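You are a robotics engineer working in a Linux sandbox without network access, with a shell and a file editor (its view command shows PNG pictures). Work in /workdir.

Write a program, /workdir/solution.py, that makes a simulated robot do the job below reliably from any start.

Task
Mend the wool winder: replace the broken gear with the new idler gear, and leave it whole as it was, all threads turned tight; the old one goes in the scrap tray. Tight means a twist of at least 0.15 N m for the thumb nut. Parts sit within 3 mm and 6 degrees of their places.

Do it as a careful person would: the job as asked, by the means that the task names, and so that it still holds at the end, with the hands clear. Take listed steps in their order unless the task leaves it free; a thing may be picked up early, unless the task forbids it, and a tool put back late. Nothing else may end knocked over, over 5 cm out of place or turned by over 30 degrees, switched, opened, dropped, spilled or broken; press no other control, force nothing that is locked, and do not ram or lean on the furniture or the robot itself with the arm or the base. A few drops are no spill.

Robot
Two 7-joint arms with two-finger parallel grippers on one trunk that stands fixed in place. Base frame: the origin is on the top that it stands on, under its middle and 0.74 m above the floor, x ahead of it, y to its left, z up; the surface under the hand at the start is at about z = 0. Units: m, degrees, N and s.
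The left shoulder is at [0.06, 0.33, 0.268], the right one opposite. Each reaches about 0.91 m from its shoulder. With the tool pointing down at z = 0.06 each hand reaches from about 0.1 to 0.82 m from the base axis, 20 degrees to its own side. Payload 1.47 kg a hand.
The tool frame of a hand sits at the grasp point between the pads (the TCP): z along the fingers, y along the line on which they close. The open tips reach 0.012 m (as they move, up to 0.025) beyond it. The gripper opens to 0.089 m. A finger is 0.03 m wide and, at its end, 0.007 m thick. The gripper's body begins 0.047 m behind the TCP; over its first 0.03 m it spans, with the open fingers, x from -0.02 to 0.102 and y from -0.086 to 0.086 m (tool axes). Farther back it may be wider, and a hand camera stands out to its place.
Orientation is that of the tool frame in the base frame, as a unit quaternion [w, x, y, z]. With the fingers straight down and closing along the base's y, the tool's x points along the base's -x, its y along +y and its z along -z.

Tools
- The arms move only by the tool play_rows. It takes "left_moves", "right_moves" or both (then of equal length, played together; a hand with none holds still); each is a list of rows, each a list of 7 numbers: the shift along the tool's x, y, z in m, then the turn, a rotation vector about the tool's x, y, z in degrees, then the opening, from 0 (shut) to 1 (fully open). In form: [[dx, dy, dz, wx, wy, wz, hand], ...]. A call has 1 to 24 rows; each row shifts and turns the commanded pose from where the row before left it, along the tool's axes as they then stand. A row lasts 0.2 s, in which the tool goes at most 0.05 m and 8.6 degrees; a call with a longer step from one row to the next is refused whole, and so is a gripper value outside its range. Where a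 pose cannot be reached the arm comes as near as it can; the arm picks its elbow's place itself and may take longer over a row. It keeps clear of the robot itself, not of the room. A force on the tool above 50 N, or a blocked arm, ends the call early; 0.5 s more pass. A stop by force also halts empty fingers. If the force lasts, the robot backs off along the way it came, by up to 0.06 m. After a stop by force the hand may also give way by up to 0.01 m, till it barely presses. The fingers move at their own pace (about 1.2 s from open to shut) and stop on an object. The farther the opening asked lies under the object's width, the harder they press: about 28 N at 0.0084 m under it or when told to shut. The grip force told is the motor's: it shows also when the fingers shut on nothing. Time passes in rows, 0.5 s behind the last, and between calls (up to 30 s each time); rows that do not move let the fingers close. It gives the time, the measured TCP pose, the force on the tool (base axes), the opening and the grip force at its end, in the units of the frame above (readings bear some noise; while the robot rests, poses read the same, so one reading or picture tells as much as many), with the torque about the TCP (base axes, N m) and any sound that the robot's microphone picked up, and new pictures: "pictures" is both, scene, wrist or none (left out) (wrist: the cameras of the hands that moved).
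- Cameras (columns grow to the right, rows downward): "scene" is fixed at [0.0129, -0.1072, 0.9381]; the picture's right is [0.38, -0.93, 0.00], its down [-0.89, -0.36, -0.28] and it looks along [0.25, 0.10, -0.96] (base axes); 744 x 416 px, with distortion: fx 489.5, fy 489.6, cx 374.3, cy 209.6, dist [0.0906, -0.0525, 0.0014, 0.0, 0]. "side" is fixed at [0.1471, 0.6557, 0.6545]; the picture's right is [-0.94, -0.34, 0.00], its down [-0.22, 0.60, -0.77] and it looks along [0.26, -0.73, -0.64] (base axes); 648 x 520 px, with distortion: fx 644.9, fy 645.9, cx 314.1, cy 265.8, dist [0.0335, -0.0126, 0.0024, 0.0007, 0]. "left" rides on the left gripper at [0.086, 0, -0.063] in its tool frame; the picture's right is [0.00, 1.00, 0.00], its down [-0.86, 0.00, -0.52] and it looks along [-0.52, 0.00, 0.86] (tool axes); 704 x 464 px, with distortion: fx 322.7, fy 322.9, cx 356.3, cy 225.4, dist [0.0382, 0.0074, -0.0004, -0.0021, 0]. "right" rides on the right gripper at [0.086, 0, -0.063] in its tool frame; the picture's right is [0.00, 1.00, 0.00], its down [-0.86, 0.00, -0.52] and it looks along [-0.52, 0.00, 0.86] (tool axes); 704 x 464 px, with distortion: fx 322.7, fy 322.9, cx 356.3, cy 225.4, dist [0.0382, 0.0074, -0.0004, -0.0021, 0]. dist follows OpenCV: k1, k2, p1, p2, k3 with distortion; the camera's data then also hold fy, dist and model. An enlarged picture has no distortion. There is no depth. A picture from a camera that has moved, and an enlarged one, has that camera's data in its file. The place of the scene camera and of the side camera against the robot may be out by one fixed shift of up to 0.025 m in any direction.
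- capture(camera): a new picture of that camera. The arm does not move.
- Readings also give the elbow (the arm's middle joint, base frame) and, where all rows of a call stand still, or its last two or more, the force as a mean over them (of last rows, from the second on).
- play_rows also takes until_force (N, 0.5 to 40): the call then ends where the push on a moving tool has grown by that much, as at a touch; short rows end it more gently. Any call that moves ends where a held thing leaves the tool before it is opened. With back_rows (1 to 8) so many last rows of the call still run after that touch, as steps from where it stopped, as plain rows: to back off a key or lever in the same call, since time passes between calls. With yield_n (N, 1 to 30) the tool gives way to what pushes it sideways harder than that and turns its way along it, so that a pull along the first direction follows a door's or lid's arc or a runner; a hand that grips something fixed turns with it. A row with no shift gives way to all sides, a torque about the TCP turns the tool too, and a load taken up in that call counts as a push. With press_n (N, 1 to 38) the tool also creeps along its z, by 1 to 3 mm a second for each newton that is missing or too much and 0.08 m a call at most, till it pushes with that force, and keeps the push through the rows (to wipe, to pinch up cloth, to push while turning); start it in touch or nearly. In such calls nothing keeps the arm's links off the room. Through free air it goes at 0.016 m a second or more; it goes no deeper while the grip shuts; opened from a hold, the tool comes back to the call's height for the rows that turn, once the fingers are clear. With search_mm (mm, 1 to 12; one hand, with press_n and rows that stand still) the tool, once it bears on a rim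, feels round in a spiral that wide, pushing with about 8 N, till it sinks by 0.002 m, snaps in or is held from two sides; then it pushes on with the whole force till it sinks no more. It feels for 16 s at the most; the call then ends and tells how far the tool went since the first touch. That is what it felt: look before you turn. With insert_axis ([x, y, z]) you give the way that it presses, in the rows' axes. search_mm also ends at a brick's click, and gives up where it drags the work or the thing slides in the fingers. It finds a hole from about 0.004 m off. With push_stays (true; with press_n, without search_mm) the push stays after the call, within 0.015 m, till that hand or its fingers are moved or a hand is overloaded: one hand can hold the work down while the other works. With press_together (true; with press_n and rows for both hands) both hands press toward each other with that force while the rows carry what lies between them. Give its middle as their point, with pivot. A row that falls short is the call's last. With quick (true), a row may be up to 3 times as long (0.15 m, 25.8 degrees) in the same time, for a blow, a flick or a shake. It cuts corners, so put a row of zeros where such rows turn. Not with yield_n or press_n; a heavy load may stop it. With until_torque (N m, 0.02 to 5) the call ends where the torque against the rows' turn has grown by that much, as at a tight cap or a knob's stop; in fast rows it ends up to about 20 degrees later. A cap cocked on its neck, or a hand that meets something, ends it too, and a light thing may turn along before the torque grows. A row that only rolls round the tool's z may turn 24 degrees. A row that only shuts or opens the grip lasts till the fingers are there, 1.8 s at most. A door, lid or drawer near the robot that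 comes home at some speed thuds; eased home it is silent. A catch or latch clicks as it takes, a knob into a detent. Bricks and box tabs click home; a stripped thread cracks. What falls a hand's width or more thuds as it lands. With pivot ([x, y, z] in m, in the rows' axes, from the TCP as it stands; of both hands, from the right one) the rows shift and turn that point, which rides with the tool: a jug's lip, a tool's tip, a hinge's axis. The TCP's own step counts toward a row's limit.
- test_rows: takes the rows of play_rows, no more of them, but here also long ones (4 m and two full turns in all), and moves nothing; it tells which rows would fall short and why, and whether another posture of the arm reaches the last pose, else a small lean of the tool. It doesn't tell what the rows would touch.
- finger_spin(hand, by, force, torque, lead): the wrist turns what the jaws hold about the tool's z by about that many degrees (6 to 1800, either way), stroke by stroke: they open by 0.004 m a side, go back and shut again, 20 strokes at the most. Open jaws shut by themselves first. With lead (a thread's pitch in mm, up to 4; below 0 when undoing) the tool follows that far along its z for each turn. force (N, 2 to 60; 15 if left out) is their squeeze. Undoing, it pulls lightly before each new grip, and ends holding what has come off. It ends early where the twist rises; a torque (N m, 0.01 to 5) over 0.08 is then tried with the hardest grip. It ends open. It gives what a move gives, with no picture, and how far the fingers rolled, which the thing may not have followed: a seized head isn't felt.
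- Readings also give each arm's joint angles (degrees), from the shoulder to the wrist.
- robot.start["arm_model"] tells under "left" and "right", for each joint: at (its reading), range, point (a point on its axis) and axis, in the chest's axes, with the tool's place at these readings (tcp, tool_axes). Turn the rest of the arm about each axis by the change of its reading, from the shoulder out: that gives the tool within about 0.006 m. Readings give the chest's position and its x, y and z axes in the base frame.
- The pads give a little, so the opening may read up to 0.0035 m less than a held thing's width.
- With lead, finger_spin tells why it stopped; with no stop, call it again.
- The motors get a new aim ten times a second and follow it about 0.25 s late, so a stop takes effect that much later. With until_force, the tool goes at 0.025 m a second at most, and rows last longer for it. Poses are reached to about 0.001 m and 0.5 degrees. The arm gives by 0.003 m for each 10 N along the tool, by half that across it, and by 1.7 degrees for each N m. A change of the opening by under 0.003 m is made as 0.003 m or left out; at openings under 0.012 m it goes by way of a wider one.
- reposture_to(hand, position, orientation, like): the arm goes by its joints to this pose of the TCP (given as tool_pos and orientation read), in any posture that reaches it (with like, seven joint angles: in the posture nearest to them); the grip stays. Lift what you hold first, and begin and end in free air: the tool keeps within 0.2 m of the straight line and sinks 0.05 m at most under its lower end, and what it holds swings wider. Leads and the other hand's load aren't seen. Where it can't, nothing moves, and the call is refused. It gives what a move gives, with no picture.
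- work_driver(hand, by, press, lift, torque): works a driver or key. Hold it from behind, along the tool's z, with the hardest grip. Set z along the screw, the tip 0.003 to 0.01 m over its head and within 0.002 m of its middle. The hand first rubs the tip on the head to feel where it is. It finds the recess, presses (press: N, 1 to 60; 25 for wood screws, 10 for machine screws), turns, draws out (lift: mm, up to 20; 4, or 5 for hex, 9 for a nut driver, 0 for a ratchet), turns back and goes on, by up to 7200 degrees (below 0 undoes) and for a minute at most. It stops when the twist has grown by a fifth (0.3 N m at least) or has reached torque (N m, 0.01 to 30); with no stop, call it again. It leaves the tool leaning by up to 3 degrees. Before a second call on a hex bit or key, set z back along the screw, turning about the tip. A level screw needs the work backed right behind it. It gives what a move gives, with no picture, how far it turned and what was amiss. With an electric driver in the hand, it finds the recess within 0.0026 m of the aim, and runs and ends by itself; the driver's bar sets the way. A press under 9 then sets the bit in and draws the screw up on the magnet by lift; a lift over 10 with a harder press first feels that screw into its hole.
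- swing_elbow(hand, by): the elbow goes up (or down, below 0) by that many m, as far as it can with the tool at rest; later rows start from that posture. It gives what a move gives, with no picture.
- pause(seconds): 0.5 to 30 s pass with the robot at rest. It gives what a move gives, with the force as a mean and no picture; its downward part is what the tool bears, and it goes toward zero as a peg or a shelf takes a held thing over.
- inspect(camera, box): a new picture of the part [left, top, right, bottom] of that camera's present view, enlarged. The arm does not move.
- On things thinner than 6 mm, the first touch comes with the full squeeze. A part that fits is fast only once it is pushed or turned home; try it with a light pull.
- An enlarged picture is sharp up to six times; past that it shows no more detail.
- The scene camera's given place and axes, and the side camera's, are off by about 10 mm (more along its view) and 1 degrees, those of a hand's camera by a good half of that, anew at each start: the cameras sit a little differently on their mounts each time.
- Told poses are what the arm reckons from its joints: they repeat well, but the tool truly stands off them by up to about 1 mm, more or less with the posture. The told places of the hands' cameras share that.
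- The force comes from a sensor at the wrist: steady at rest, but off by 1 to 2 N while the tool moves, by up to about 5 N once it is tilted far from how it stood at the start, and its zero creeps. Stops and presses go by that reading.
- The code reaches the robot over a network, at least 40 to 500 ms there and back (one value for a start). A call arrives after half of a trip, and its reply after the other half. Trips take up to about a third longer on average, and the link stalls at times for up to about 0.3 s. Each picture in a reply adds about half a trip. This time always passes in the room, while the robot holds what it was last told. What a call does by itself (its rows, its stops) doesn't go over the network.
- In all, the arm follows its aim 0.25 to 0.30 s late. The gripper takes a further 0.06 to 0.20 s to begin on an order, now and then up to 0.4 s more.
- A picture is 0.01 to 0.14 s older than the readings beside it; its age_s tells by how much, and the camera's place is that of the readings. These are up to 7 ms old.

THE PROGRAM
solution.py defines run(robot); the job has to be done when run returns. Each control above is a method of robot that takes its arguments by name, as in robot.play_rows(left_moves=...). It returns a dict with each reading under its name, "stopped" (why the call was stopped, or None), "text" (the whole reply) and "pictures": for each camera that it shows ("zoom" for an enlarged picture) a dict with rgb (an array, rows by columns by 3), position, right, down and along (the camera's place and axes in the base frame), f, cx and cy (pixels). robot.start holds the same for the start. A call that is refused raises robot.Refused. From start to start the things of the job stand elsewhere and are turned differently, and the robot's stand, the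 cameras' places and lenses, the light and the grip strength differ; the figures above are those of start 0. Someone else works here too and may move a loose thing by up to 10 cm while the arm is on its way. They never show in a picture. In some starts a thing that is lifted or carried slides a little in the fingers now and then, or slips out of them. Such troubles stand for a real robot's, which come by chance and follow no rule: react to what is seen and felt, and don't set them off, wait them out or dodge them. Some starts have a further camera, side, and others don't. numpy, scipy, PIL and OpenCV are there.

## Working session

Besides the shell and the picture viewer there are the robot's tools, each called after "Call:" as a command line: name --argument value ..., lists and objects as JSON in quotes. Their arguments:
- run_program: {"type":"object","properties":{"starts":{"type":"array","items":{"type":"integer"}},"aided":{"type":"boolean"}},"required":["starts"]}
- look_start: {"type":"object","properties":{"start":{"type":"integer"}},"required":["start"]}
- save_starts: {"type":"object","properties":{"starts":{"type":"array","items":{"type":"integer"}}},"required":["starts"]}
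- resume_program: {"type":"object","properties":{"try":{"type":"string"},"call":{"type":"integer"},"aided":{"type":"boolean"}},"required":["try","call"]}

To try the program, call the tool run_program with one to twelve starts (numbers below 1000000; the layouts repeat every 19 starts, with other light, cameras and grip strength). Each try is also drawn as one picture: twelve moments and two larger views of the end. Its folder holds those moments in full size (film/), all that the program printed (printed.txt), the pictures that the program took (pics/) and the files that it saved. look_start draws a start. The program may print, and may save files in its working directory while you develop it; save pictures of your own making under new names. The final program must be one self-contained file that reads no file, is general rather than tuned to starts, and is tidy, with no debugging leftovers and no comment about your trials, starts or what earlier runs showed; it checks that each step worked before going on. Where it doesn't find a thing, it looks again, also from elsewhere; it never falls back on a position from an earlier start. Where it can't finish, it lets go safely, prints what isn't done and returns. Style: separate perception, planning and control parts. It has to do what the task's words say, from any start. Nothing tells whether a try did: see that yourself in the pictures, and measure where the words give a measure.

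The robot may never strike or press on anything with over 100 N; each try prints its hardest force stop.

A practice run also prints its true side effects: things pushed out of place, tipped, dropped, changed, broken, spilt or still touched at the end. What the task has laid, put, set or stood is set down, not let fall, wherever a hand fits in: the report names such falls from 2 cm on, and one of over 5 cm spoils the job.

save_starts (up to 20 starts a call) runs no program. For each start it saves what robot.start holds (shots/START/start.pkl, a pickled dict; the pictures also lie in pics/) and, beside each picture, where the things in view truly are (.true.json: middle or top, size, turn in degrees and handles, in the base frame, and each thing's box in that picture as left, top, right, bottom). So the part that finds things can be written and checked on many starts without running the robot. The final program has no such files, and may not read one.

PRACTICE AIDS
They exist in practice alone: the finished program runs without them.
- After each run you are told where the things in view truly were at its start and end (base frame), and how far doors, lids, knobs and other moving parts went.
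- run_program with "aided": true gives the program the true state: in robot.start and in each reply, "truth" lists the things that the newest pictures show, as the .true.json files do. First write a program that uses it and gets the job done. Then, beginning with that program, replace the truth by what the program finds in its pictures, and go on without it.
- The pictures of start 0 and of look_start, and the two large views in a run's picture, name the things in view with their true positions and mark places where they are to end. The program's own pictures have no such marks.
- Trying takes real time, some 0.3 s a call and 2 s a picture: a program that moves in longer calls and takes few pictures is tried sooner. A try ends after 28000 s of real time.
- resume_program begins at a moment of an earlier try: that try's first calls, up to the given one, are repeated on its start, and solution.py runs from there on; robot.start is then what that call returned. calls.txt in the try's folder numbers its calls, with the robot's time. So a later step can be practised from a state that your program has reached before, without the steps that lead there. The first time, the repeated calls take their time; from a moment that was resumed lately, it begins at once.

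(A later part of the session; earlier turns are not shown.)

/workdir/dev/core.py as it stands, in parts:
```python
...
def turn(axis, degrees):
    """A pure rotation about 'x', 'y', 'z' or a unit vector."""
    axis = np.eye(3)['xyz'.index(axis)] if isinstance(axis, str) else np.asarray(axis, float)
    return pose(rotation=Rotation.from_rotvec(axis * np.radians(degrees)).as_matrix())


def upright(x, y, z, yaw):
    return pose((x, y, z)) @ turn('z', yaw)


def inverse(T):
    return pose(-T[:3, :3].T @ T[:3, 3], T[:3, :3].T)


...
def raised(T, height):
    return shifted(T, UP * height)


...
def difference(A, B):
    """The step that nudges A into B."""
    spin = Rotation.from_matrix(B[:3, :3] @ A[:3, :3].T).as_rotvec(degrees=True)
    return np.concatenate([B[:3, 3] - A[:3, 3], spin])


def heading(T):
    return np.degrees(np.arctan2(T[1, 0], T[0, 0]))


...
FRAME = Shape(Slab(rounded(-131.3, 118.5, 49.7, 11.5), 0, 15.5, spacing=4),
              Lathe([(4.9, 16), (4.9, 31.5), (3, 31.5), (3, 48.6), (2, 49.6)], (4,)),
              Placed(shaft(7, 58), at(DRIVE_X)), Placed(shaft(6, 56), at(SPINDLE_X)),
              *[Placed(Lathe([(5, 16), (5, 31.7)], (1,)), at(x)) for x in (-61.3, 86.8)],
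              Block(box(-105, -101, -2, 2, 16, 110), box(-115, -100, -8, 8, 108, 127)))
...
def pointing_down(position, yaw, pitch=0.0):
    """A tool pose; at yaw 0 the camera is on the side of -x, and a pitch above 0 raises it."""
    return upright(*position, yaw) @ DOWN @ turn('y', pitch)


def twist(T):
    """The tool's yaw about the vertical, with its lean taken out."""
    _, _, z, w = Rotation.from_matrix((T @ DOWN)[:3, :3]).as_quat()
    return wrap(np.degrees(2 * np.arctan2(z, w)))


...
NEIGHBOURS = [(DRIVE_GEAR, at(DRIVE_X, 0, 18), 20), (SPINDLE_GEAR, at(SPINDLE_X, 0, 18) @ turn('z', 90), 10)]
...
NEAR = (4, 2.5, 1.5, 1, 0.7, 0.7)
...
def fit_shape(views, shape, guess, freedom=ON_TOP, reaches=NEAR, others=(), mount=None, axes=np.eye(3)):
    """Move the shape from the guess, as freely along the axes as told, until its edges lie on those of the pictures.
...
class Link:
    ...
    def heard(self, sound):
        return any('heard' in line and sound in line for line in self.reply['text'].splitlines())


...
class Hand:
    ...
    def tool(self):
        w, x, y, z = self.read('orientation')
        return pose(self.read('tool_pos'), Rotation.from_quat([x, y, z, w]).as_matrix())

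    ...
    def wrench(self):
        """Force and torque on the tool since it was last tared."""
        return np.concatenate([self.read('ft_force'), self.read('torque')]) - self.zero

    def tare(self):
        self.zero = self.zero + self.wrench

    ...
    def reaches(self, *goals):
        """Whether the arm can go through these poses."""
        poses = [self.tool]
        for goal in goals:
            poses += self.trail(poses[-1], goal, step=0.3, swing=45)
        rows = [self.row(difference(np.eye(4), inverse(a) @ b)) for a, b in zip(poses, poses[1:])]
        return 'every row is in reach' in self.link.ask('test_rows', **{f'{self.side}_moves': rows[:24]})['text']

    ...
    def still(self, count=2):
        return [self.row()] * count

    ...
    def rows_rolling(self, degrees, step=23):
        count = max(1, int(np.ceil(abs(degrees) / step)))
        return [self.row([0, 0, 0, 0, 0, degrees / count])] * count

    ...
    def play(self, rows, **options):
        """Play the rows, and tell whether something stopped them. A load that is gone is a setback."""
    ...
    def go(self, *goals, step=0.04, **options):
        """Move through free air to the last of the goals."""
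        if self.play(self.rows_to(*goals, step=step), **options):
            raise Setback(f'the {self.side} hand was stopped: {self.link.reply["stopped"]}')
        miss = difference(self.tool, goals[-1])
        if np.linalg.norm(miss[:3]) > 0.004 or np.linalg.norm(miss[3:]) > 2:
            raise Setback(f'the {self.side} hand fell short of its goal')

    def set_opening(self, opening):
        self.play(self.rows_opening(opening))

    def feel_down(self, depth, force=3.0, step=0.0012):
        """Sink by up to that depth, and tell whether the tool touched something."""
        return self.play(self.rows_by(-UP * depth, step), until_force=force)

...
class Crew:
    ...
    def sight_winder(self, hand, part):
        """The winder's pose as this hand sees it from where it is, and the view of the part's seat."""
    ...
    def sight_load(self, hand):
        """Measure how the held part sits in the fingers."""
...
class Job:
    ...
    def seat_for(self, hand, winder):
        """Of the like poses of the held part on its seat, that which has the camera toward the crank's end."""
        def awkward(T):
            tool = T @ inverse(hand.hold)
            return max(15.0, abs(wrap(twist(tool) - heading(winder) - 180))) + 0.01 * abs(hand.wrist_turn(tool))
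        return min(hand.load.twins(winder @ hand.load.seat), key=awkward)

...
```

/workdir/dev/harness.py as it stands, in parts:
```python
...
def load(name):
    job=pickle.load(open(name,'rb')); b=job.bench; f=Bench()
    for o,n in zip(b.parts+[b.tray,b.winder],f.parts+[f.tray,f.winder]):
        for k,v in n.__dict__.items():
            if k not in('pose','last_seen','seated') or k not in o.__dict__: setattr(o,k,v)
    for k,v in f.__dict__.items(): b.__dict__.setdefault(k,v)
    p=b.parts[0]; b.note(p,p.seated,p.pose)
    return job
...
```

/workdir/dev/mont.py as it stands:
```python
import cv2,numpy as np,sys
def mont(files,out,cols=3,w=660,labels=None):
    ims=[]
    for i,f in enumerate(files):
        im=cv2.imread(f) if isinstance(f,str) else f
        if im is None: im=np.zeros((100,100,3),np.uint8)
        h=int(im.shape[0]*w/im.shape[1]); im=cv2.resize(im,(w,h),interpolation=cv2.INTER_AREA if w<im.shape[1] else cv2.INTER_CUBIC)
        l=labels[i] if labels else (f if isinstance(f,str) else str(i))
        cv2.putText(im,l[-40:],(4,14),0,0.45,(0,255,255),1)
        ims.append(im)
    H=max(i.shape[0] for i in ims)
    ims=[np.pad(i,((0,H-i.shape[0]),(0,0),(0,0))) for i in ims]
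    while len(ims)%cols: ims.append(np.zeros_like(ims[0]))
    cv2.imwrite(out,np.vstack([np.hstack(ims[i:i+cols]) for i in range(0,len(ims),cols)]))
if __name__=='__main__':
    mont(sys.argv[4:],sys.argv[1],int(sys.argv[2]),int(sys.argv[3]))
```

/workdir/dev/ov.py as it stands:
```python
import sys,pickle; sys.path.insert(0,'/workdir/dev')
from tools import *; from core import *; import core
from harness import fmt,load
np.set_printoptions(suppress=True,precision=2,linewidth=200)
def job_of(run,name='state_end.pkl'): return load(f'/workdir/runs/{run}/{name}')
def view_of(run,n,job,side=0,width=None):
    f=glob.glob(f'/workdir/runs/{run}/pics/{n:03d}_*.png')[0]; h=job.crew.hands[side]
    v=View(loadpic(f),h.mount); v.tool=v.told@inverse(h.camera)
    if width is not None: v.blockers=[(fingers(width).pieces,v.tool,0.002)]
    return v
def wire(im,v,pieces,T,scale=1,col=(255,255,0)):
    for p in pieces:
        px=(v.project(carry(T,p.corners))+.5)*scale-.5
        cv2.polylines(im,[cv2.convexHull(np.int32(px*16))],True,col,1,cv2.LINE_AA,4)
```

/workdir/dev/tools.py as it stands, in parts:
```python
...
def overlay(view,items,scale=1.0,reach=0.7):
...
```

```bash
cd /workdir/runs; cut -c1-240 021_start8/log.txt | sed -n '/=== step 3/,$p' | grep -v "unscrew r" ; echo; cut -c1-240 021_start4/log.txt | sed -n '/=== step 5/,$p'
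```

```text
=== step 3 take off the thumb nut call 47 real 145 cpu 5
#48 95s lay_aside/take/take_off/travel/go r (316.00 47.20 130.20 | 0.4 -0.2 -90.2) F [ 0.1  0.1 -0.2] Tz -0.010 w 39.3/0 j3 28 j7 -31
#49 lay_aside/take/take_off/sight_winder/look inspect right [179, 71, 542, 310]
    fit winder (316.51 46.74 0.52 | -0.1 0.0 89.9) score 0.87 n 831 mount 
#50 100s lay_aside/take/take_off/come_down/go r (316.50 47.40 70.40 | -0.3 -0.2 -90.2) F [ 0.1  0.1 -0.6] Tz 0.000 w 39.3/0 j3 26 j7 -27
#65 217s lay_aside/take/take_off/go r (316.80 46.90 105.20 | -0.2 0.3 -45.0) F [ 0.2 -0.1 -0.5] Tz 0.000 w 23.9/25 j3 38 j7 -73
#66 lay_aside/set_down/first_in_reach/reaches test_rows every row is in reach
#67 220s lay_aside/set_down/travel/go r (209.60 18.30 68.80 | 0.1 0.2 -90.3) F [ 0.2 -0.2 -0.1] Tz 0.010 w 23.9/25 j3 44 j7 -23
#68 lay_aside/set_down/lower_onto/sight_load/look inspect right [278, 238, 453, 353]
    rec thumb nut NO (209.85 16.27 39.47 | 0.0 0.7 89.7) d [ 0.21 -2.16 -0.33 -0.9   0.09 -0.01] score 0.38 n 116 tint 0.80 mid [209.85  16.35  46.42] TRUE [210.  17.  47.] yaw 2.0 tilt 0
PRINT Setback: the thumb nut doesn't show in the fingers.
#69 224s back_off r (209.30 18.60 118.70 | 0.1 0.2 -90.3) F [ 0.4  0.  -0.6] Tz 0.000 w 23.9/25 j3 42 j7 -31
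#70 lay_aside/set_down/first_in_reach/reaches test_rows every row is in reach
#71 226s lay_aside/set_down/travel/go r (210.70 17.60 68.30 | 0.0 -0.2 -90.3) F [ 0.4 -0.1 -0.4] Tz 0.010 w 23.9/25 j3 44 j7 -23
#72 lay_aside/set_down/lower_onto/sight_load/look inspect right [278, 238, 452, 353]
    rec thumb nut NO (210.94 15.91 39.63 | 0.1 0.4 89.7) d [ 0.24 -1.6   0.33 -0.28  0.08 -0.01] score 0.37 n 120 tint 0.80 mid [210.95  15.97  46.58] TRUE [211.  16.  47.] yaw 2.0 tilt 0
PRINT Setback: the thumb nut doesn't show in the fingers.
#73 230s back_off r (209.90 17.80 119.20 | 0.0 -0.2 -90.3) F [ 0.  -0.2 -0.2] Tz 0.000 w 23.9/25 j3 42 j7 -30
#74 lay_aside/set_down/first_in_reach/reaches test_rows every row is in reach
#75 232s lay_aside/set_down/travel/go r (209.60 17.70 68.70 | 0.0 -0.2 -90.3) F [-0.3  0.  -0.2] Tz 0.000 w 23.9/25 j3 44 j7 -23
#76 lay_aside/set_down/lower_onto/sight_load/look inspect right [278, 238, 452, 353]
    rec thumb nut NO (209.76 17.86 40.90 | 0.1 0.3 89.7) d [ 0.16  0.25  1.2  -0.17  0.06 -0.  ] score 0.33 n 119 tint 0.77 mid [209.76  17.91  47.85] TRUE [210.  16.  47.] yaw 2.0 tilt 0
PRINT Setback: the thumb nut doesn't show in the fingers.
#77 235s back_off r (209.90 17.70 118.80 | 0.0 -0.2 -90.4) F [ 0.1  0.1 -0.7] Tz 0.000 w 23.9/25 j3 42 j7 -30
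#78 lay_aside/set_down/first_in_reach/reaches test_rows every row is in reach
#79 237s lay_aside/set_down/travel/go r (210.40 18.50 69.00 | -0.2 0.2 -89.8) F [ 0.   0.  -0.1] Tz 0.010 w 23.9/26 j3 44 j7 -24
#80 lay_aside/set_down/lower_onto/sight_load/look inspect right [278, 238, 453, 353]
    rec thumb nut NO (210.63 17.21 41.15 | 0.3 0.6 90.2) d [ 0.31 -1.37  1.15 -0.8   0.09 -0.01] score 0.38 n 120 tint 0.81 mid [210.66  17.28  48.1 ] TRUE [210.  17.  47.] yaw 3.0 tilt 0
PRINT Setback: the thumb nut doesn't show in the fingers.
#81 241s back_off r (210.10 18.30 119.30 | -0.1 0.2 -89.8) F [ 0.2 -0.4 -0.3] Tz 0.000 w 23.9/25 j3 42 j7 -31
#82 lay_aside/set_down/first_in_reach/reaches test_rows every row is in reach
#83 243s lay_aside/set_down/travel/go r (209.80 17.70 68.70 | 0.2 -0.1 -90.3) F [ 0.  -0.3 -0.1] Tz 0.010 w 23.9/25 j3 44 j7 -23
#84 lay_aside/set_down/lower_onto/sight_load/look inspect right [278, 238, 452, 353]
    rec thumb nut OK (210.25 16.11 40.56 | -0.1 2.0 89.6) d [ 0.32 -1.55  0.86 -1.95  0.12 -0.03] score 0.45 n 121 tint 0.81 mid [210.23  16.35  47.51] TRUE [210.  16.  47.] yaw 2.0 tilt 0
#85 246s lay_aside/set_down/lower_onto/go r (210.00 18.30 33.50 | -0.0 1.5 -90.5) F [ 0.1  0.1 -0.3] Tz 0.000 w 23.9/25 j3 42 j7 -16
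#86 248s lay_aside/set_down/lower_onto/feel_down r (210.00 18.60 29.20 | -0.0 1.6 -90.5) F [-0.3  0.   0.5] Tz 0.000 w 23.9/25 j3 41 j7 -14 TOUCH
#87 250s lay_aside/set_down/lower_onto/let_go r (209.40 19.10 89.40 | 0.2 1.9 -90.3) F [-0.1  0.   0.2] Tz 0.000 w 32.8/0 j3 45 j7 -29
=== step 4 take off the bridge plate call 87 real 402 cpu 7
#88 253s lay_aside/take/take_off/travel/go r (317.30 57.90 118.20 | -0.1 0.2 -90.2) F [-0.1  0.1  0. ] Tz 0.000 w 48.1/0 j3 40 j7 -27
#89 lay_aside/take/take_off/sight_winder/look inspect right [64, 0, 655, 390]
    fit winder (316.36 46.94 0.45 | -0.1 0.1 89.8) score 0.89 n 789 mount 
#90 257s lay_aside/take/take_off/come_down/go r (315.70 59.00 59.80 | -0.2 -0.5 -90.2) F [ 0.   0.3 -0.1] Tz 0.010 w 48.1/0 j3 36 j7 -21
#91 259s lay_aside/take/take_off/close_on/set_opening r (315.70 58.90 59.70 | -0.2 -0.5 -90.2) F [-0.1 -0.1  0.1] Tz 0.000 w 32.0/27 j3 36 j7 -20
#92 263s lay_aside/take/take_off/go r (316.10 59.40 103.30 | -0.2 -0.5 -90.2) F [-0.4 -0.3 -1.1] Tz -0.010 w 32.0/27 j3 39 j7 -25
#93 lay_aside/set_down/first_in_reach/reaches test_rows every row is in reach
#94 266s lay_aside/set_down/travel/go r (230.60 230.50 67.50 | -0.2 -0.2 -135.3) F [ 0.  -0.3 -1. ] Tz 0.000 w 32.0/27 j3 28 j7 41
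#95 lay_aside/set_down/lower_onto/sight_load/look inspect right [0, 0, 704, 464]
    rec bridge plate OK (222.96 221.76 37.26 | 0.2 1.2 44.4) d [ 0.72 -0.46 -2.92 -0.85  1.23 -0.17] score 0.75 n 289 tint 0.89 mid [231.61 230.21  41.41] TRUE [231. 231.  41.] yaw -135.0 tilt 1
#96 269s lay_aside/set_down/lower_onto/go r (229.50 230.10 35.50 | 0.1 1.3 -134.8) F [ 0.2 -0.2 -0.9] Tz -0.010 w 32.0/26 j3 26 j7 43
#97 271s lay_aside/set_down/lower_onto/feel_down r (229.40 230.10 32.30 | 0.0 1.2 -134.8) F [ 0.2 -0.4 -0.9] Tz -0.010 w 32.0/27 j3 26 j7 43 TOUCH
#98 273s lay_aside/set_down/lower_onto/let_go r (228.70 229.90 91.80 | -0.1 1.0 -134.8) F [-0.2 -0.9 -0.5] Tz -0.020 w 41.6/0 j3 28 j7 41
=== step 5 put the broken gear in the scrap tray call 98 real 439 cpu 7
#99 276s scrap/take/take_off/travel/go r (316.40 47.00 103.90 | -0.1 0.2 -90.4) F [ 0.1 -0.4  0. ] Tz -0.010 w 65.5/0 j3 38 j7 -28
#100 scrap/take/take_off/sight_winder/look inspect right [178, 73, 545, 315]
    fit winder (316.75 46.76 0.56 | 0.1 0.1 89.7) score 0.88 n 726 mount 
#101 281s scrap/take/take_off/come_down/go r (316.50 46.20 44.90 | 0.2 -0.2 -90.4) F [-0.3 -0.5  0.3] Tz 0.000 w 65.5/0 j3 33 j7 -20
#102 283s scrap/take/take_off/close_on/set_opening r (315.30 46.40 44.70 | 0.0 -0.2 -90.4) F [-2.1  0.4  0.5] Tz -0.010 w 49.7/25 j3 33 j7 -21
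#103 287s scrap/take/take_off/go r (316.50 47.20 101.90 | 0.2 -0.2 -90.4) F [ 0.4  0.  -0.4] Tz -0.010 w 49.7/25 j3 37 j7 -27
PRINT Setback: no hand can get at the scrap tray.
#104 290s back_off r (316.50 46.60 152.00 | -0.1 -0.4 -90.4) F [ 0.2  0.1 -0.6] Tz -0.010 w 49.7/25 j3 38 j7 -31
PRINT Setback: no hand can get at the scrap tray.
#105 293s back_off r (316.80 47.00 201.80 | -0.1 -0.4 -90.4) F [ 0.1  0.4 -0.2] Tz -0.010 w 49.7/25 j3 38 j7 -34
PRINT Setback: no hand can get at the scrap tray.
PRINT Setback: no hand can get at the scrap tray.
PRINT Setback: no hand can get at the scrap tray.

=== step 5 put the broken gear in the scrap tray call 83 real 384 cpu 6
#84 242s scrap/take/take_off/travel/go r (264.30 -103.30 103.60 | 0.0 0.0 -89.9) F [ 0.2 -0.3 -0.3] Tz 0.000 w 65.5/0 j3 16 j7 -48
#85 scrap/take/take_off/sight_winder/look inspect right [170, 66, 553, 319]
    fit winder (263.76 -103.12 0.10 | -0.0 0.1 90.1) score 0.87 n 721 mount 
#86 246s scrap/take/take_off/come_down/go r (263.60 -103.60 43.70 | 0.0 0.0 -89.9) F [ 0.1 -0.4 -0.2] Tz -0.010 w 65.5/0 j3 17 j7 -46
#87 247s scrap/take/take_off/close_on/set_opening r (264.10 -103.40 43.90 | 0.2 -0.0 -89.9) F [1.8 0.4 0.5] Tz 0.010 w 49.7/24 j3 17 j7 -46
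#88 251s scrap/take/take_off/go r (263.20 -103.00 102.60 | -0.1 -0.4 -90.0) F [-0.1  0.3 -0.3] Tz 0.000 w 49.7/25 j3 16 j7 -48
PRINT Setback: no hand can get at the scrap tray.
#89 254s back_off r (262.80 -103.30 152.40 | 0.1 -0.4 -90.0) F [ 0.   0.1 -0.2] Tz 0.000 w 49.7/25 j3 14 j7 -48
PRINT Setback: no hand can get at the scrap tray.
#90 257s back_off r (263.40 -103.50 202.20 | -0.1 -0.4 -90.0) F [ 0.  -0.1 -0.3] Tz 0.000 w 49.7/25 j3 13 j7 -48
PRINT Setback: no hand can get at the scrap tray.
PRINT Setback: no hand can get at the scrap tray.
PRINT Setback: no hand can get at the scrap tray.
```

```bash
cd /workdir; ls runs/021_start8/pics/*.png | tr '\n' ' ' | sed 's#runs/021_start8/pics/##g'; echo; ls runs/021_start2/pics/*.png | tr '\n' ' ' | sed 's#runs/021_start2/pics/##g'; grep -n "inspect\|capture" runs/021_start8/log.txt | cut -c1-100 | tail -22; cat dev/tools.py | head -40
```

```text
000_left.png 000_right.png 000_scene.png 000_side.png 007_right.png 010_right.png 012_right.png 015_right.png 017_right.png 021_right.png 022_zoom.png 023_zoom.png 025_zoom.png 026_zoom.png 030_right.png 033_zoom.png 042_zoom.png 049_zoom.png 056_zoom.png 063_zoom.png 094_zoom.png 099_zoom.png 103_zoom.png 107_zoom.png 112_zoom.png 117_zoom.png 124_zoom.png 130_zoom.png 
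000_left.png 000_right.png 000_scene.png 000_side.png 007_right.png 010_right.png 012_right.png 015_right.png 018_right.png 022_right.png 023_zoom.png 025_zoom.png 026_zoom.png 027_zoom.png 031_right.png 032_zoom.png 035_zoom.png 044_zoom.png 051_zoom.png 059_zoom.png 066_zoom.png 096_zoom.png 102_zoom.png 109_zoom.png 115_zoom.png 122_zoom.png 123_zoom.png 131_zoom.png 132_right.png 133_zoom.png 136_zoom.png 142_zoom.png 143_zoom.png 150_zoom.png 151_zoom.png 158_zoom.png 164_zoom.png 165_zoom.png 173_zoom.png 178_zoom.png 179_zoom.png 233_zoom.png 238_zoom.png 239_zoom.png 256_zoom.png 262_zoom.png 263_zoom.png 13:#10 survey/calibrate/look capture right 
15:#12 survey/calibrate/look capture right 
17:#14 survey/calibrate/look capture right 
25:#17 survey/overlook/look capture right 
27:#18 survey/spot/measure/look inspect right [348, 331, 503, 433]
29:#19 survey/spot/measure/look inspect right [94, 15, 300, 151]
31:#20 survey/spot/measure/look inspect right [241, 257, 400, 362]
34:#21 survey/spot/measure/look inspect right [297, 89, 414, 167]
38:#24 survey/overlook/look capture right 
41:#26 lay_aside/take/take_off/sight_winder/look inspect right [170, 63, 554, 316]
49:#33 lay_aside/set_down/lower_onto/sight_load/look inspect right [124, 140, 616, 464]
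56:#38 lay_aside/take/take_off/sight_winder/look inspect right [176, 70, 544, 312]
63:#44 lay_aside/set_down/lower_onto/sight_load/look inspect right [214, 165, 526, 371]
70:#49 lay_aside/take/take_off/sight_winder/look inspect right [179, 71, 542, 310]
90:#68 lay_aside/set_down/lower_onto/sight_load/look inspect right [278, 238, 453, 353]
96:#72 lay_aside/set_down/lower_onto/sight_load/look inspect right [278, 238, 452, 353]
102:#76 lay_aside/set_down/lower_onto/sight_load/look inspect right [278, 238, 452, 353]
108:#80 lay_aside/set_down/lower_onto/sight_load/look inspect right [278, 238, 453, 353]
114:#84 lay_aside/set_down/lower_onto/sight_load/look inspect right [278, 238, 452, 353]
121:#89 lay_aside/take/take_off/sight_winder/look inspect right [64, 0, 655, 390]
128:#95 lay_aside/set_down/lower_onto/sight_load/look inspect right [0, 0, 704, 464]
135:#100 scrap/take/take_off/sight_winder/look inspect right [178, 73, 545, 315]
import json,cv2,numpy as np,glob
def loadpic(f):
    d=json.load(open(f[:-4]+'.json'))
    d={k:(np.array(v) if isinstance(v,list) else v) for k,v in d.items()}
    d['rgb']=cv2.imread(f)[:,:,::-1].copy(); return d
def rect(view,O,U,V,ur,vr,res,grid=10):
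    us=np.arange(ur[0],ur[1],res); vs=np.arange(vr[1],vr[0],-res)
    uu,vv=np.meshgrid(us,vs)
    P=np.array(O)+(uu[...,None]*np.array(U)+vv[...,None]*np.array(V))*0.001
    px=view.project(P.reshape(-1,3)).reshape(*uu.shape,2).astype(np.float32)
    im=cv2.remap(view.rgb[:,:,::-1].copy(),px[...,0],px[...,1],cv2.INTER_CUBIC)
    im=np.clip(255*(im/255.)**0.7,0,255).astype(np.uint8)
    ov=im.copy()
    for u in range(int(np.ceil(ur[0]/grid))*grid,int(ur[1]),grid):
        x=int(round((u-ur[0])/res)); cv2.line(ov,(x,0),(x,im.shape[0]),(255,255,0),1)
    for v in range(int(np.ceil(vr[0]/grid))*grid,int(vr[1]),grid):
        y=int(round((vr[1]-v)/res)); cv2.line(ov,(0,y),(im.shape[1],y),(255,255,0),1)
    im=cv2.addWeighted(im,0.7,ov,0.3,0)
    for u in range(int(np.ceil(ur[0]/grid))*grid,int(ur[1]),grid):
        cv2.putText(im,str(u),(int((u-ur[0])/res)-10,12),0,0.38,(0,255,255),1)
    for v in range(int(np.ceil(vr[0]/grid))*grid,int(vr[1]),grid):
        cv2.putText(im,str(v),(0,int((vr[1]-v)/res)+4),0,0.38,(0,255,255),1)
    return im
def overlay(view,items,scale=1.0,reach=0.7):
    import core
    im=view.rgb[:,:,::-1].copy()
    im=np.clip(255*(im/255.)**0.75,0,255).astype(np.uint8)
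    if scale!=1: im=cv2.resize(im,None,fx=scale,fy=scale,interpolation=cv2.INTER_CUBIC)
    for i,(shape,T) in enumerate(items):
        m=core.Match(view,shape,T,[it for j,it in enumerate(items) if j!=i],reach*0.001)
        for p,o,s in zip(m.pixels,m.offsets,m.strength):
            q=((p+0.5)*scale-0.5)*16
            cv2.circle(im,(int(q[0]),int(q[1])),12,(0,255,0) if s>0.5 and abs(o)<2.5*m.noise else (255,0,255),-1,cv2.LINE_AA,4)
    return im
def tip(w): return float(np.interp(w,[0,0.022,0.032,0.05,0.07,0.0888],[0.0242,0.0249,0.0248,0.0228,0.0183,0.0123]))
def fingers_of(pic,w):
    import core
    cam=core.View(pic).told
    a=np.radians(31.05)
    M=core.pose((0.086,0,-0.063),np.array([[0,1,0],[-np.cos(a),0,-np.sin(a)],[-np.sin(a),0,np.cos(a)]]).T)
```

```bash
cd /workdir; df -h . | tail -1; du -sh runs/021_start2; cat > dev/t14.py <<'E'
from ov import *
job=job_of('021_start8'); b=job.bench; h=job.crew.hands[0]; nut=b.parts[2]
ims=[]
for n,p in ((94,(209.85,16.27,39.47)),(112,(210.25,16.11,40.56))):
    v=view_of('021_start8',n,job,0,0.024)
    T=upright(*np.array(p)*MM,90)
    ims.append(v.rgb[:,:,::-1]); ims.append(overlay(v,[(NUT,T)]))
job=job_of('021_start2'); 
v=view_of('021_start2',178,job,0,0.024); ims.append(v.rgb[:,:,::-1]); ims.append(overlay(v,[(NUT,upright(.36467,-.05168,.07686,90))]))
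cv2.imwrite('m.png',np.vstack([np.hstack([cv2.resize(i,(704,464)) for i in ims[k:k+2]]) for k in (0,2,4)]))
E
cd dev; python3 t14.py
```

```text
/dev/vda        252G  2.0G   80G   3% /
62M	runs/021_start2
```

View /workdir/dev/m.png

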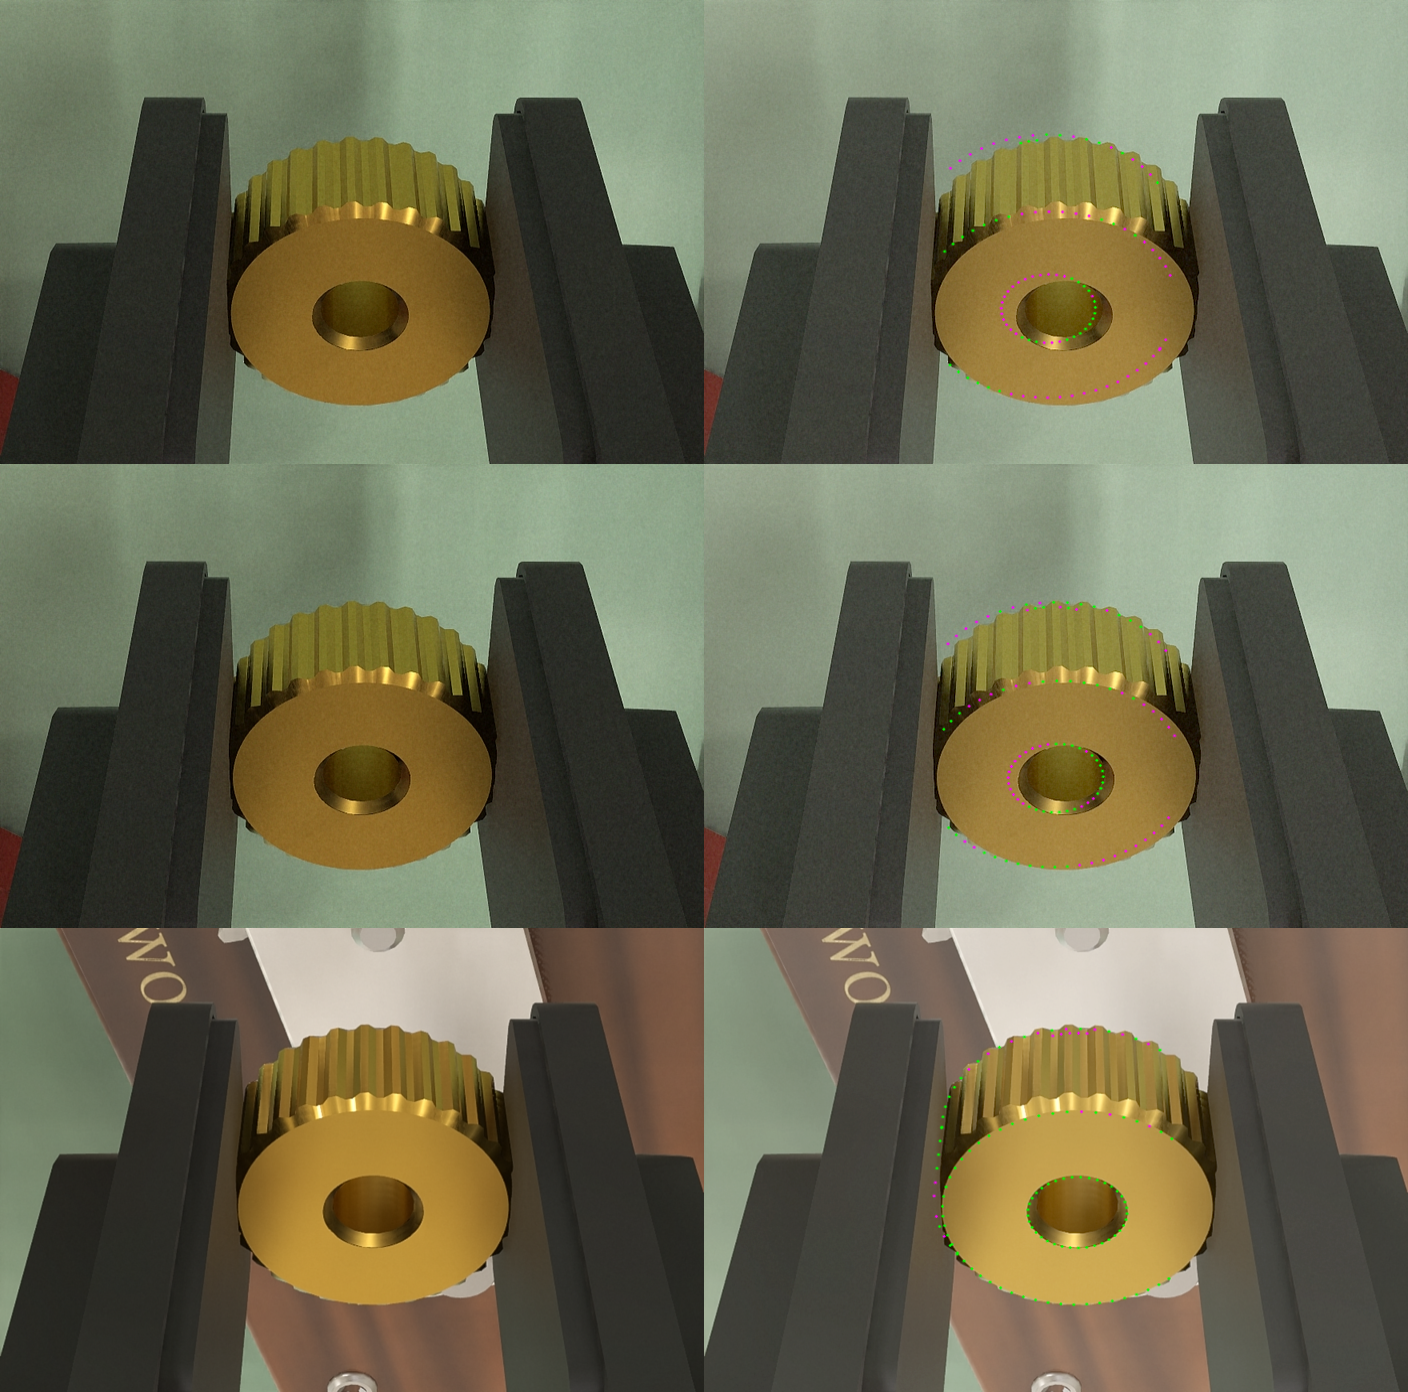

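```bash
cd /workdir; python3 dev/mont.py dev/m.png 2 700 runs/021_start8/chart05.png runs/021_start4/chart05.png runs/021_start8/film/11*.png runs/021_start4/film/11*.png; cat > solution.py <<'E'
import sys; sys.path.insert(0,'/workdir/dev')
import harness
from core import *
from harness import fmt
def run(robot):
    job=harness.load('/workdir/runs/021_start4/state_end.pkl'); job.crew.link.robot=robot; job.crew.link.reply=robot.start
    h=job.crew.hands[0]
    h.go(raised(h.tool,0.08))
    f=open('log.txt','w')
    for bearing in (-40,0,45,80):
      for span in (0.19,0.16,0.14,0.12,0.10):
        p=h.shoulder[:2]+span*np.array([np.cos(np.radians(bearing)),np.sin(np.radians(bearing))])
        s=''
        for w in (-135,-90,-45,0,45,90,135):
            T=pointing_down((*p,0.03),180+bearing+w)
            ok=h.reaches(raised(T,0.15),T); s+='Y' if ok else '.'
        print(bearing,span,s)
E
```

```text
(no output)
```

Call:
resume_program --try "021_start4" --call 88 --aided true

```text
start 4: the program ran to its end; ended at 270 s after 141 calls; force stops 0; side effects: ww worn is still touched; picture: runs/024_start4/film.png
truly, at the start (base frame, m): drive gear middle [0.265, -0.055, 0.043], turned -90.0 degrees; spindle gear middle [0.265, -0.139, 0.042], turned -90.0 degrees; idler gear middle [0.07, 0.084, 0.006], turned 139.0 degrees; bridge plate middle [0.265, -0.091, 0.036], turned -90.0 degrees; thumb nut middle [0.265, -0.103, 0.048], turned -90.0 degrees; crank middle [0.265, -0.042, 0.077], turned -90.0 degrees; winding cone middle [0.265, -0.143, 0.104], turned -90.0 degrees; broken gear middle [0.265, -0.103, 0.024], turned -90.0 degrees; dish top [0.201, -0.347, 0.004], turned -56.0 degrees; wool winder leaflet middle [0.468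, -0.05, 0.133], turned -102.0 degrees; scrap tray middle [0.201, -0.347, 0.009], turned -56.0 degrees
truly, at the end (base frame, m): drive gear middle [0.265, -0.055, 0.043], turned -90.0 degrees; spindle gear middle [0.265, -0.139, 0.042], turned -90.0 degrees; idler gear middle [0.07, 0.084, 0.006], turned 139.0 degrees; bridge plate middle [0.332, 0.161, 0.005], turned -90.0 degrees; thumb nut middle [0.177, 0.053, 0.007], turned 9.0 degrees; crank middle [0.151, -0.064, 0.019], turned -91.0 degrees; winding cone middle [0.378, -0.395, 0.048], turned -90.0 degrees; broken gear middle [0.263, -0.104, 0.162], turned -90.0 degrees; dish top [0.201, -0.347, 0.004], turned -56.0 degrees; wool winder leaflet middle [0.468, -0.05, 0.133], turned -102.0 degrees; scrap tray middle [0.201, -0.347, 0.009], turned -56.0 degrees; finial middle [0.255, 0.24, 0.015], turned 180.0 degrees; dress form foot middle [0.235, 0.5, 0.013], turned -90.0 degrees; hip section middle [0.285, 0.64, 0.023], turned -78.0 degrees; dress form leaflet middle [0.524, 0.5, 0.133], turned -90.0 degrees; bust section middle [0.308, 0.35, 0.04], turned -100.0 degrees
-40 0.19 YYYYYYY
-40 0.16 .......
-40 0.14 .......
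-40 0.12 .......
-40 0.1 .......
0 0.19 YYYYYYY
0 0.16 .......
0 0.14 .......
0 0.12 .......
0 0.1 .......
45 0.19 .YYYYYY
45 0.16 .......
45 0.14 .......
45 0.12 .......
45 0.1 .......
80 0.19 ..YYYYY
80 0.16 .......
80 0.14 .......
80 0.12 .......
80 0.1 .......
```

View /workdir/dev/m.png

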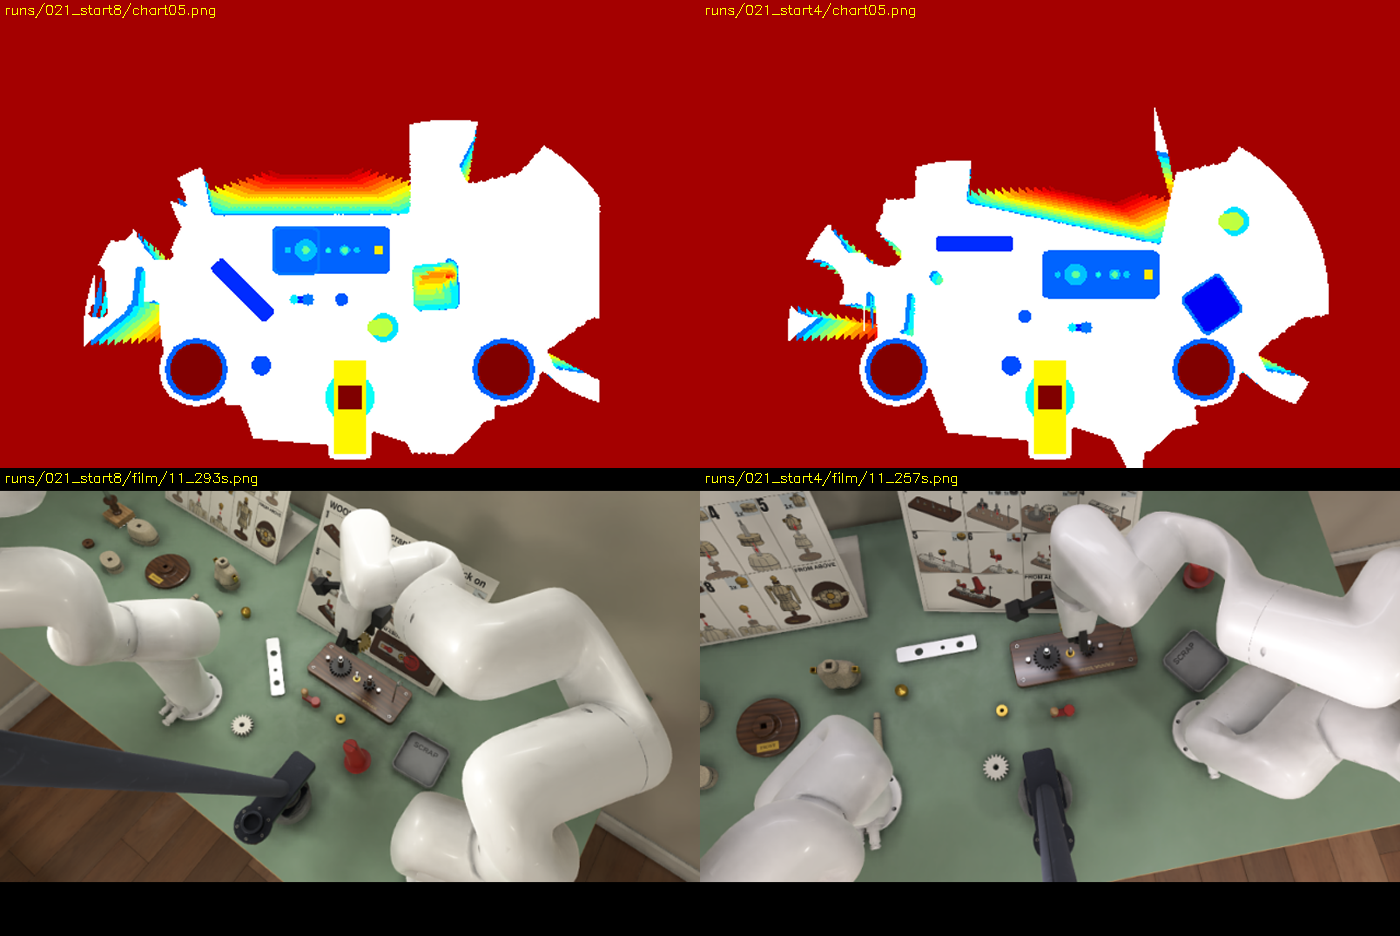

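```bash
cd /workdir; sed -n 24,40p runs/021_start8/log.txt | cut -c1-250; cat > solution.py <<'E'
import sys; sys.path.insert(0,'/workdir/dev')
import harness
from core import *
from harness import fmt
def run(robot):
    job=harness.load('/workdir/runs/021_start2/state_end.pkl'); job.crew.link.robot=robot; job.crew.link.reply=robot.start
    h=job.crew.hands[0]; h.load=None; h.opening=0.0336; h.tare()
    def tr(n):
        r=robot.capture(camera='right'); t=[t for t in r['truth'] if t['name']=='thumb nut']
        print(n,'yaw %.1f'%twist(h.tool),'Tz %.3f'%h.wrench[5],'w %.1f'%(h.width*1000),[k['yaw'] for k in t], 'crack' if h.link.heard('crack') else '')
    h.set_opening(0.0136); tr('shut')
    for k in range(8):
        h.play(h.rows_rolling(6,2)); tr('roll')
    h.play(h.still(3)); tr('still')
    h.set_opening(0.0336); tr('open'); h.tare()
    h.set_opening(0.0136); tr('shut')
    for k in range(3):
        h.play(h.rows_rolling(2,2)); tr('roll')
    h.play(h.rows_rolling(12,4)); tr('roll12')
    h.set_opening(0.0336); tr('open'); h.tare()
    h.set_opening(0.0136); tr('shut')
    for k in range(8):
        h.play(h.rows_rolling(-4,2)); tr('back')
E
```

```text
#16 37s survey/overlook/travel/go r (182.60 182.50 362.60 | -0.0 22.1 -5.6) F [-0.3  0.2  0. ] Tz 0.010 w 88.9/0 j3 -5 j7 -108
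#17 survey/overlook/look capture right 
    cand scrap tray [(0.45, 444, 257, 0, 0, 0), (0.41, -2, -5, 0, 7, 0), (0.37, 316, 116, 0, 0, 0)] 0.2s
#18 survey/spot/measure/look inspect right [348, 331, 503, 433]
    rec scrap tray NO (445.62 257.37 -0.00 | -0.0 0.0 1.1) d [ 1.87  0.73 -0.   -0.    0.    1.12] score 0.20 n 252 tint 0.78 mid [445.62 257.37   9.  ] TRUE [ 238. -181.    9.] yaw -86.0 tilt 0
#19 survey/spot/measure/look inspect right [94, 15, 300, 151]
    rec scrap tray NO (0.53 -4.61 0.00 | -0.0 0.0 11.3) d [ 2.4   0.88  0.   -0.    0.    3.78] score 0.21 n 31 tint 0.53 mid [ 0.53 -4.61  9.  ] TRUE [ 238. -181.    9.] yaw -86.0 tilt 0
#20 survey/spot/measure/look inspect right [241, 257, 400, 362]
    rec scrap tray OK (314.59 114.89 0.00 | -0.0 -0.0 -0.3) d [-1.37 -0.86  0.   -0.   -0.   -0.28] score 0.51 n 214 tint 0.40 mid [314.59 114.89   9.  ] TRUE [ 238. -181.    9.] yaw -86.0 tilt 0
    cand new gear [(0.58, 69, 189, 0, 10, 0), (0.39, -6, 35, 0, 15, 0), (0.35, 255, 448, 0, 0, 0)] 0.3s
#21 survey/spot/measure/look inspect right [297, 89, 414, 167]
    rec new gear OK (68.62 189.78 -0.00 | -0.0 -0.0 9.9) d [ 0.09  0.31 -0.   -0.   -0.   -0.07] score 0.92 n 164 tint 0.95 mid [ 68.62 189.78   6.  ] TRUE [ 68. 189.   6.] yaw 30.0 tilt 0
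#22 44s survey/overlook/travel/go r (233.20 -262.80 362.10 | 0.1 22.1 -64.5) F [-0.2  0.4  0.1] Tz 0.000 w 88.9/0 j3 -24 j7 -85
#23 46s survey/overlook/travel/raise_elbow r (233.20 -262.40 362.10 | 0.0 22.2 -64.4) F [-0.2  0.3 -0.2] Tz -0.010 w 88.9/0 j3 -9 j7 -107 right hand out of reach, approached as far as the arm can: row 1
#24 survey/overlook/look capture right 
=== step 1 take off the cone call 24 real 73 cpu 4
#25 51s lay_aside/take/take_off/travel/go r (315.20 13.30 184.20 | -0.1 -0.2 -90.2) F [-0.3  0.   0. ] Tz 0.000 w 50.7/0 j3 49 j7 -42
```

Call:
resume_program --try "021_start2" --call 169 --aided true

```text
start 2: the program ran to its end; ended at 594 s after 52 calls; force stops 0; side effects: ww nut is still touched; picture: runs/025_start2/film.png
truly, at the start (base frame, m): drive gear middle [0.365, -0.005, 0.043], turned -90.0 degrees; spindle gear middle [0.365, -0.089, 0.042], turned -90.0 degrees; idler gear middle [0.441, 0.041, 0.006], turned -99.0 degrees; bridge plate middle [0.365, -0.041, 0.036], turned -90.0 degrees; thumb nut middle [0.365, -0.053, 0.048], turned -90.0 degrees; crank middle [0.365, 0.008, 0.077], turned -90.0 degrees; winding cone middle [0.365, -0.093, 0.104], turned -90.0 degrees; broken gear middle [0.365, -0.053, 0.024], turned -90.0 degrees; dish top [0.37, -0.308, 0.004], turned -58.0 degrees; wool winder leaflet middle [0.617, -0.079, 0.133], turned -94.0 degrees; finial middle [0.355, 0.29, 0.015], turned 180.0 degrees; scrap tray middle [0.37, -0.308, 0.009], turned -58.0 degrees
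truly, at the end (base frame, m): drive gear middle [0.365, -0.005, 0.043], turned -90.0 degrees; spindle gear middle [0.365, -0.089, 0.042], turned -90.0 degrees; idler gear middle [0.365, -0.053, 0.024], turned 150.0 degrees; bridge plate middle [0.364, -0.041, 0.036], turned -90.0 degrees; thumb nut middle [0.365, -0.053, 0.048], turned -22.0 degrees; crank middle [0.258, 0.019, 0.019], turned -89.0 degrees; winding cone middle [0.174, -0.084, 0.048], turned -90.0 degrees; broken gear middle [0.371, -0.308, 0.01], turned 168.0 degrees; dish top [0.37, -0.308, 0.004], turned -58.0 degrees; wool winder leaflet middle [0.617, -0.079, 0.133], turned -94.0 degrees; scrap tray middle [0.37, -0.308, 0.009], turned -58.0 degrees; finial middle [0.355, 0.29, 0.015], turned 180.0 degrees; dress form foot middle [0.335, 0.55, 0.013], turned -90.0 degrees; padded arm middle [0.273, 0.434, 0.007], turned -86.0 degrees; bust section middle [0.408, 0.4, 0.04], turned -100.0 degrees; padded arm middle [0.272, 0.354, 0.007], turned -93.0 degrees
shut yaw -60.4 Tz -0.010 w 23.6 [-22.0] 
roll yaw -66.2 Tz 0.070 w 23.6 [-28.0] 
roll yaw -72.3 Tz 0.010 w 23.6 [-31.0] 
roll yaw -78.3 Tz 0.090 w 23.2 [-35.0] 
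roll yaw -84.2 Tz 0.140 w 23.2 [-39.0] 
roll yaw -90.2 Tz 0.200 w 23.2 [-44.0] 
roll yaw -96.0 Tz 0.270 w 23.6 [-48.0] 
roll yaw -101.9 Tz 0.230 w 23.6 [-49.0] 
roll yaw -107.8 Tz 0.150 w 24.0 [-50.0] 
still yaw -108.2 Tz 0.060 w 24.0 [-50.0] 
open yaw -108.2 Tz -0.010 w 34.0 [-50.0] 
shut yaw -108.2 Tz 0.020 w 24.0 [-50.0] 
roll yaw -110.0 Tz 0.190 w 24.0 [-50.0] 
roll yaw -112.2 Tz 0.160 w 24.0 [-50.0] 
roll yaw -114.0 Tz 0.150 w 24.0 [-50.0] 
roll12 yaw -125.9 Tz 0.170 w 23.2 [-50.0] 
open yaw -126.6 Tz 0.010 w 33.5 [-50.0] 
shut yaw -126.6 Tz 0.050 w 23.2 [-50.0] 
back yaw -122.9 Tz -0.230 w 23.2 [-50.0] 
back yaw -118.8 Tz -0.180 w 23.2 [-46.0] 
back yaw -114.7 Tz -0.140 w 23.2 [-42.0] 
back yaw -110.5 Tz -0.100 w 23.2 [-38.0] 
back yaw -106.7 Tz -0.090 w 23.2 [-34.0] 
back yaw -102.5 Tz -0.070 w 23.2 [-30.0] 
back yaw -98.5 Tz -0.050 w 23.2 [-26.0] 
back yaw -94.6 Tz -0.030 w 23.2 [-22.0]
```

```bash
cd /workdir; cat > solution.py <<'E'
import sys; sys.path.insert(0,'/workdir/dev')
import harness
from core import *
from harness import fmt
def run(robot):
    job=harness.load('/workdir/runs/021_start2/state06.pkl'); job.crew.link.robot=robot; job.crew.link.reply=robot.start
    h=job.crew.hands[0]; g=job.bench.parts[-1]; h.opening=0.039; h.tare()
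    h.load=g; h.held_width=h.width; h.hold=inverse(h.tool)@upright(.36423,-.0533,.07551,-110.6)
    job.crew.sight_load(h); W,view=job.crew.sight_winder(h,g)
    for sh,seat,n in NEIGHBOURS:
        f=fit_shape([view],sh,W@seat,(1e-4,1e-4,1e-4,.01,.01,10),NEAR[2:],others=[(FRAME,W)])
        print('neighbour',heading(inverse(W@seat)@f.pose),f.score,f.count)
    seat=job.seat_for(h,W)
    for off in (0,1,-1,2,-2,3,-3,4,-4,0):
        goal=seat@turn('z',off)@inverse(h.hold)
        h.go(raised(goal,0.018)); h.tare()
        st=h.feel_down(0.013,force=2.5)
        d=difference(seat,h.tool@h.hold)
        r=robot.capture(camera='right'); t=[(t['name'][:3],t['yaw']) for t in r['truth'] if t['name'] in('drive gear','spindle gear','idler gear')]
        print(off,st,(d*[1000,1000,1000,1,1,1]).round(1),h.wrench[:3].round(1),t)
        h.go(raised(h.tool,goal[2,3]+0.018-h.tool[2,3]),step=0.004)
E
```

```text
(no output)
```

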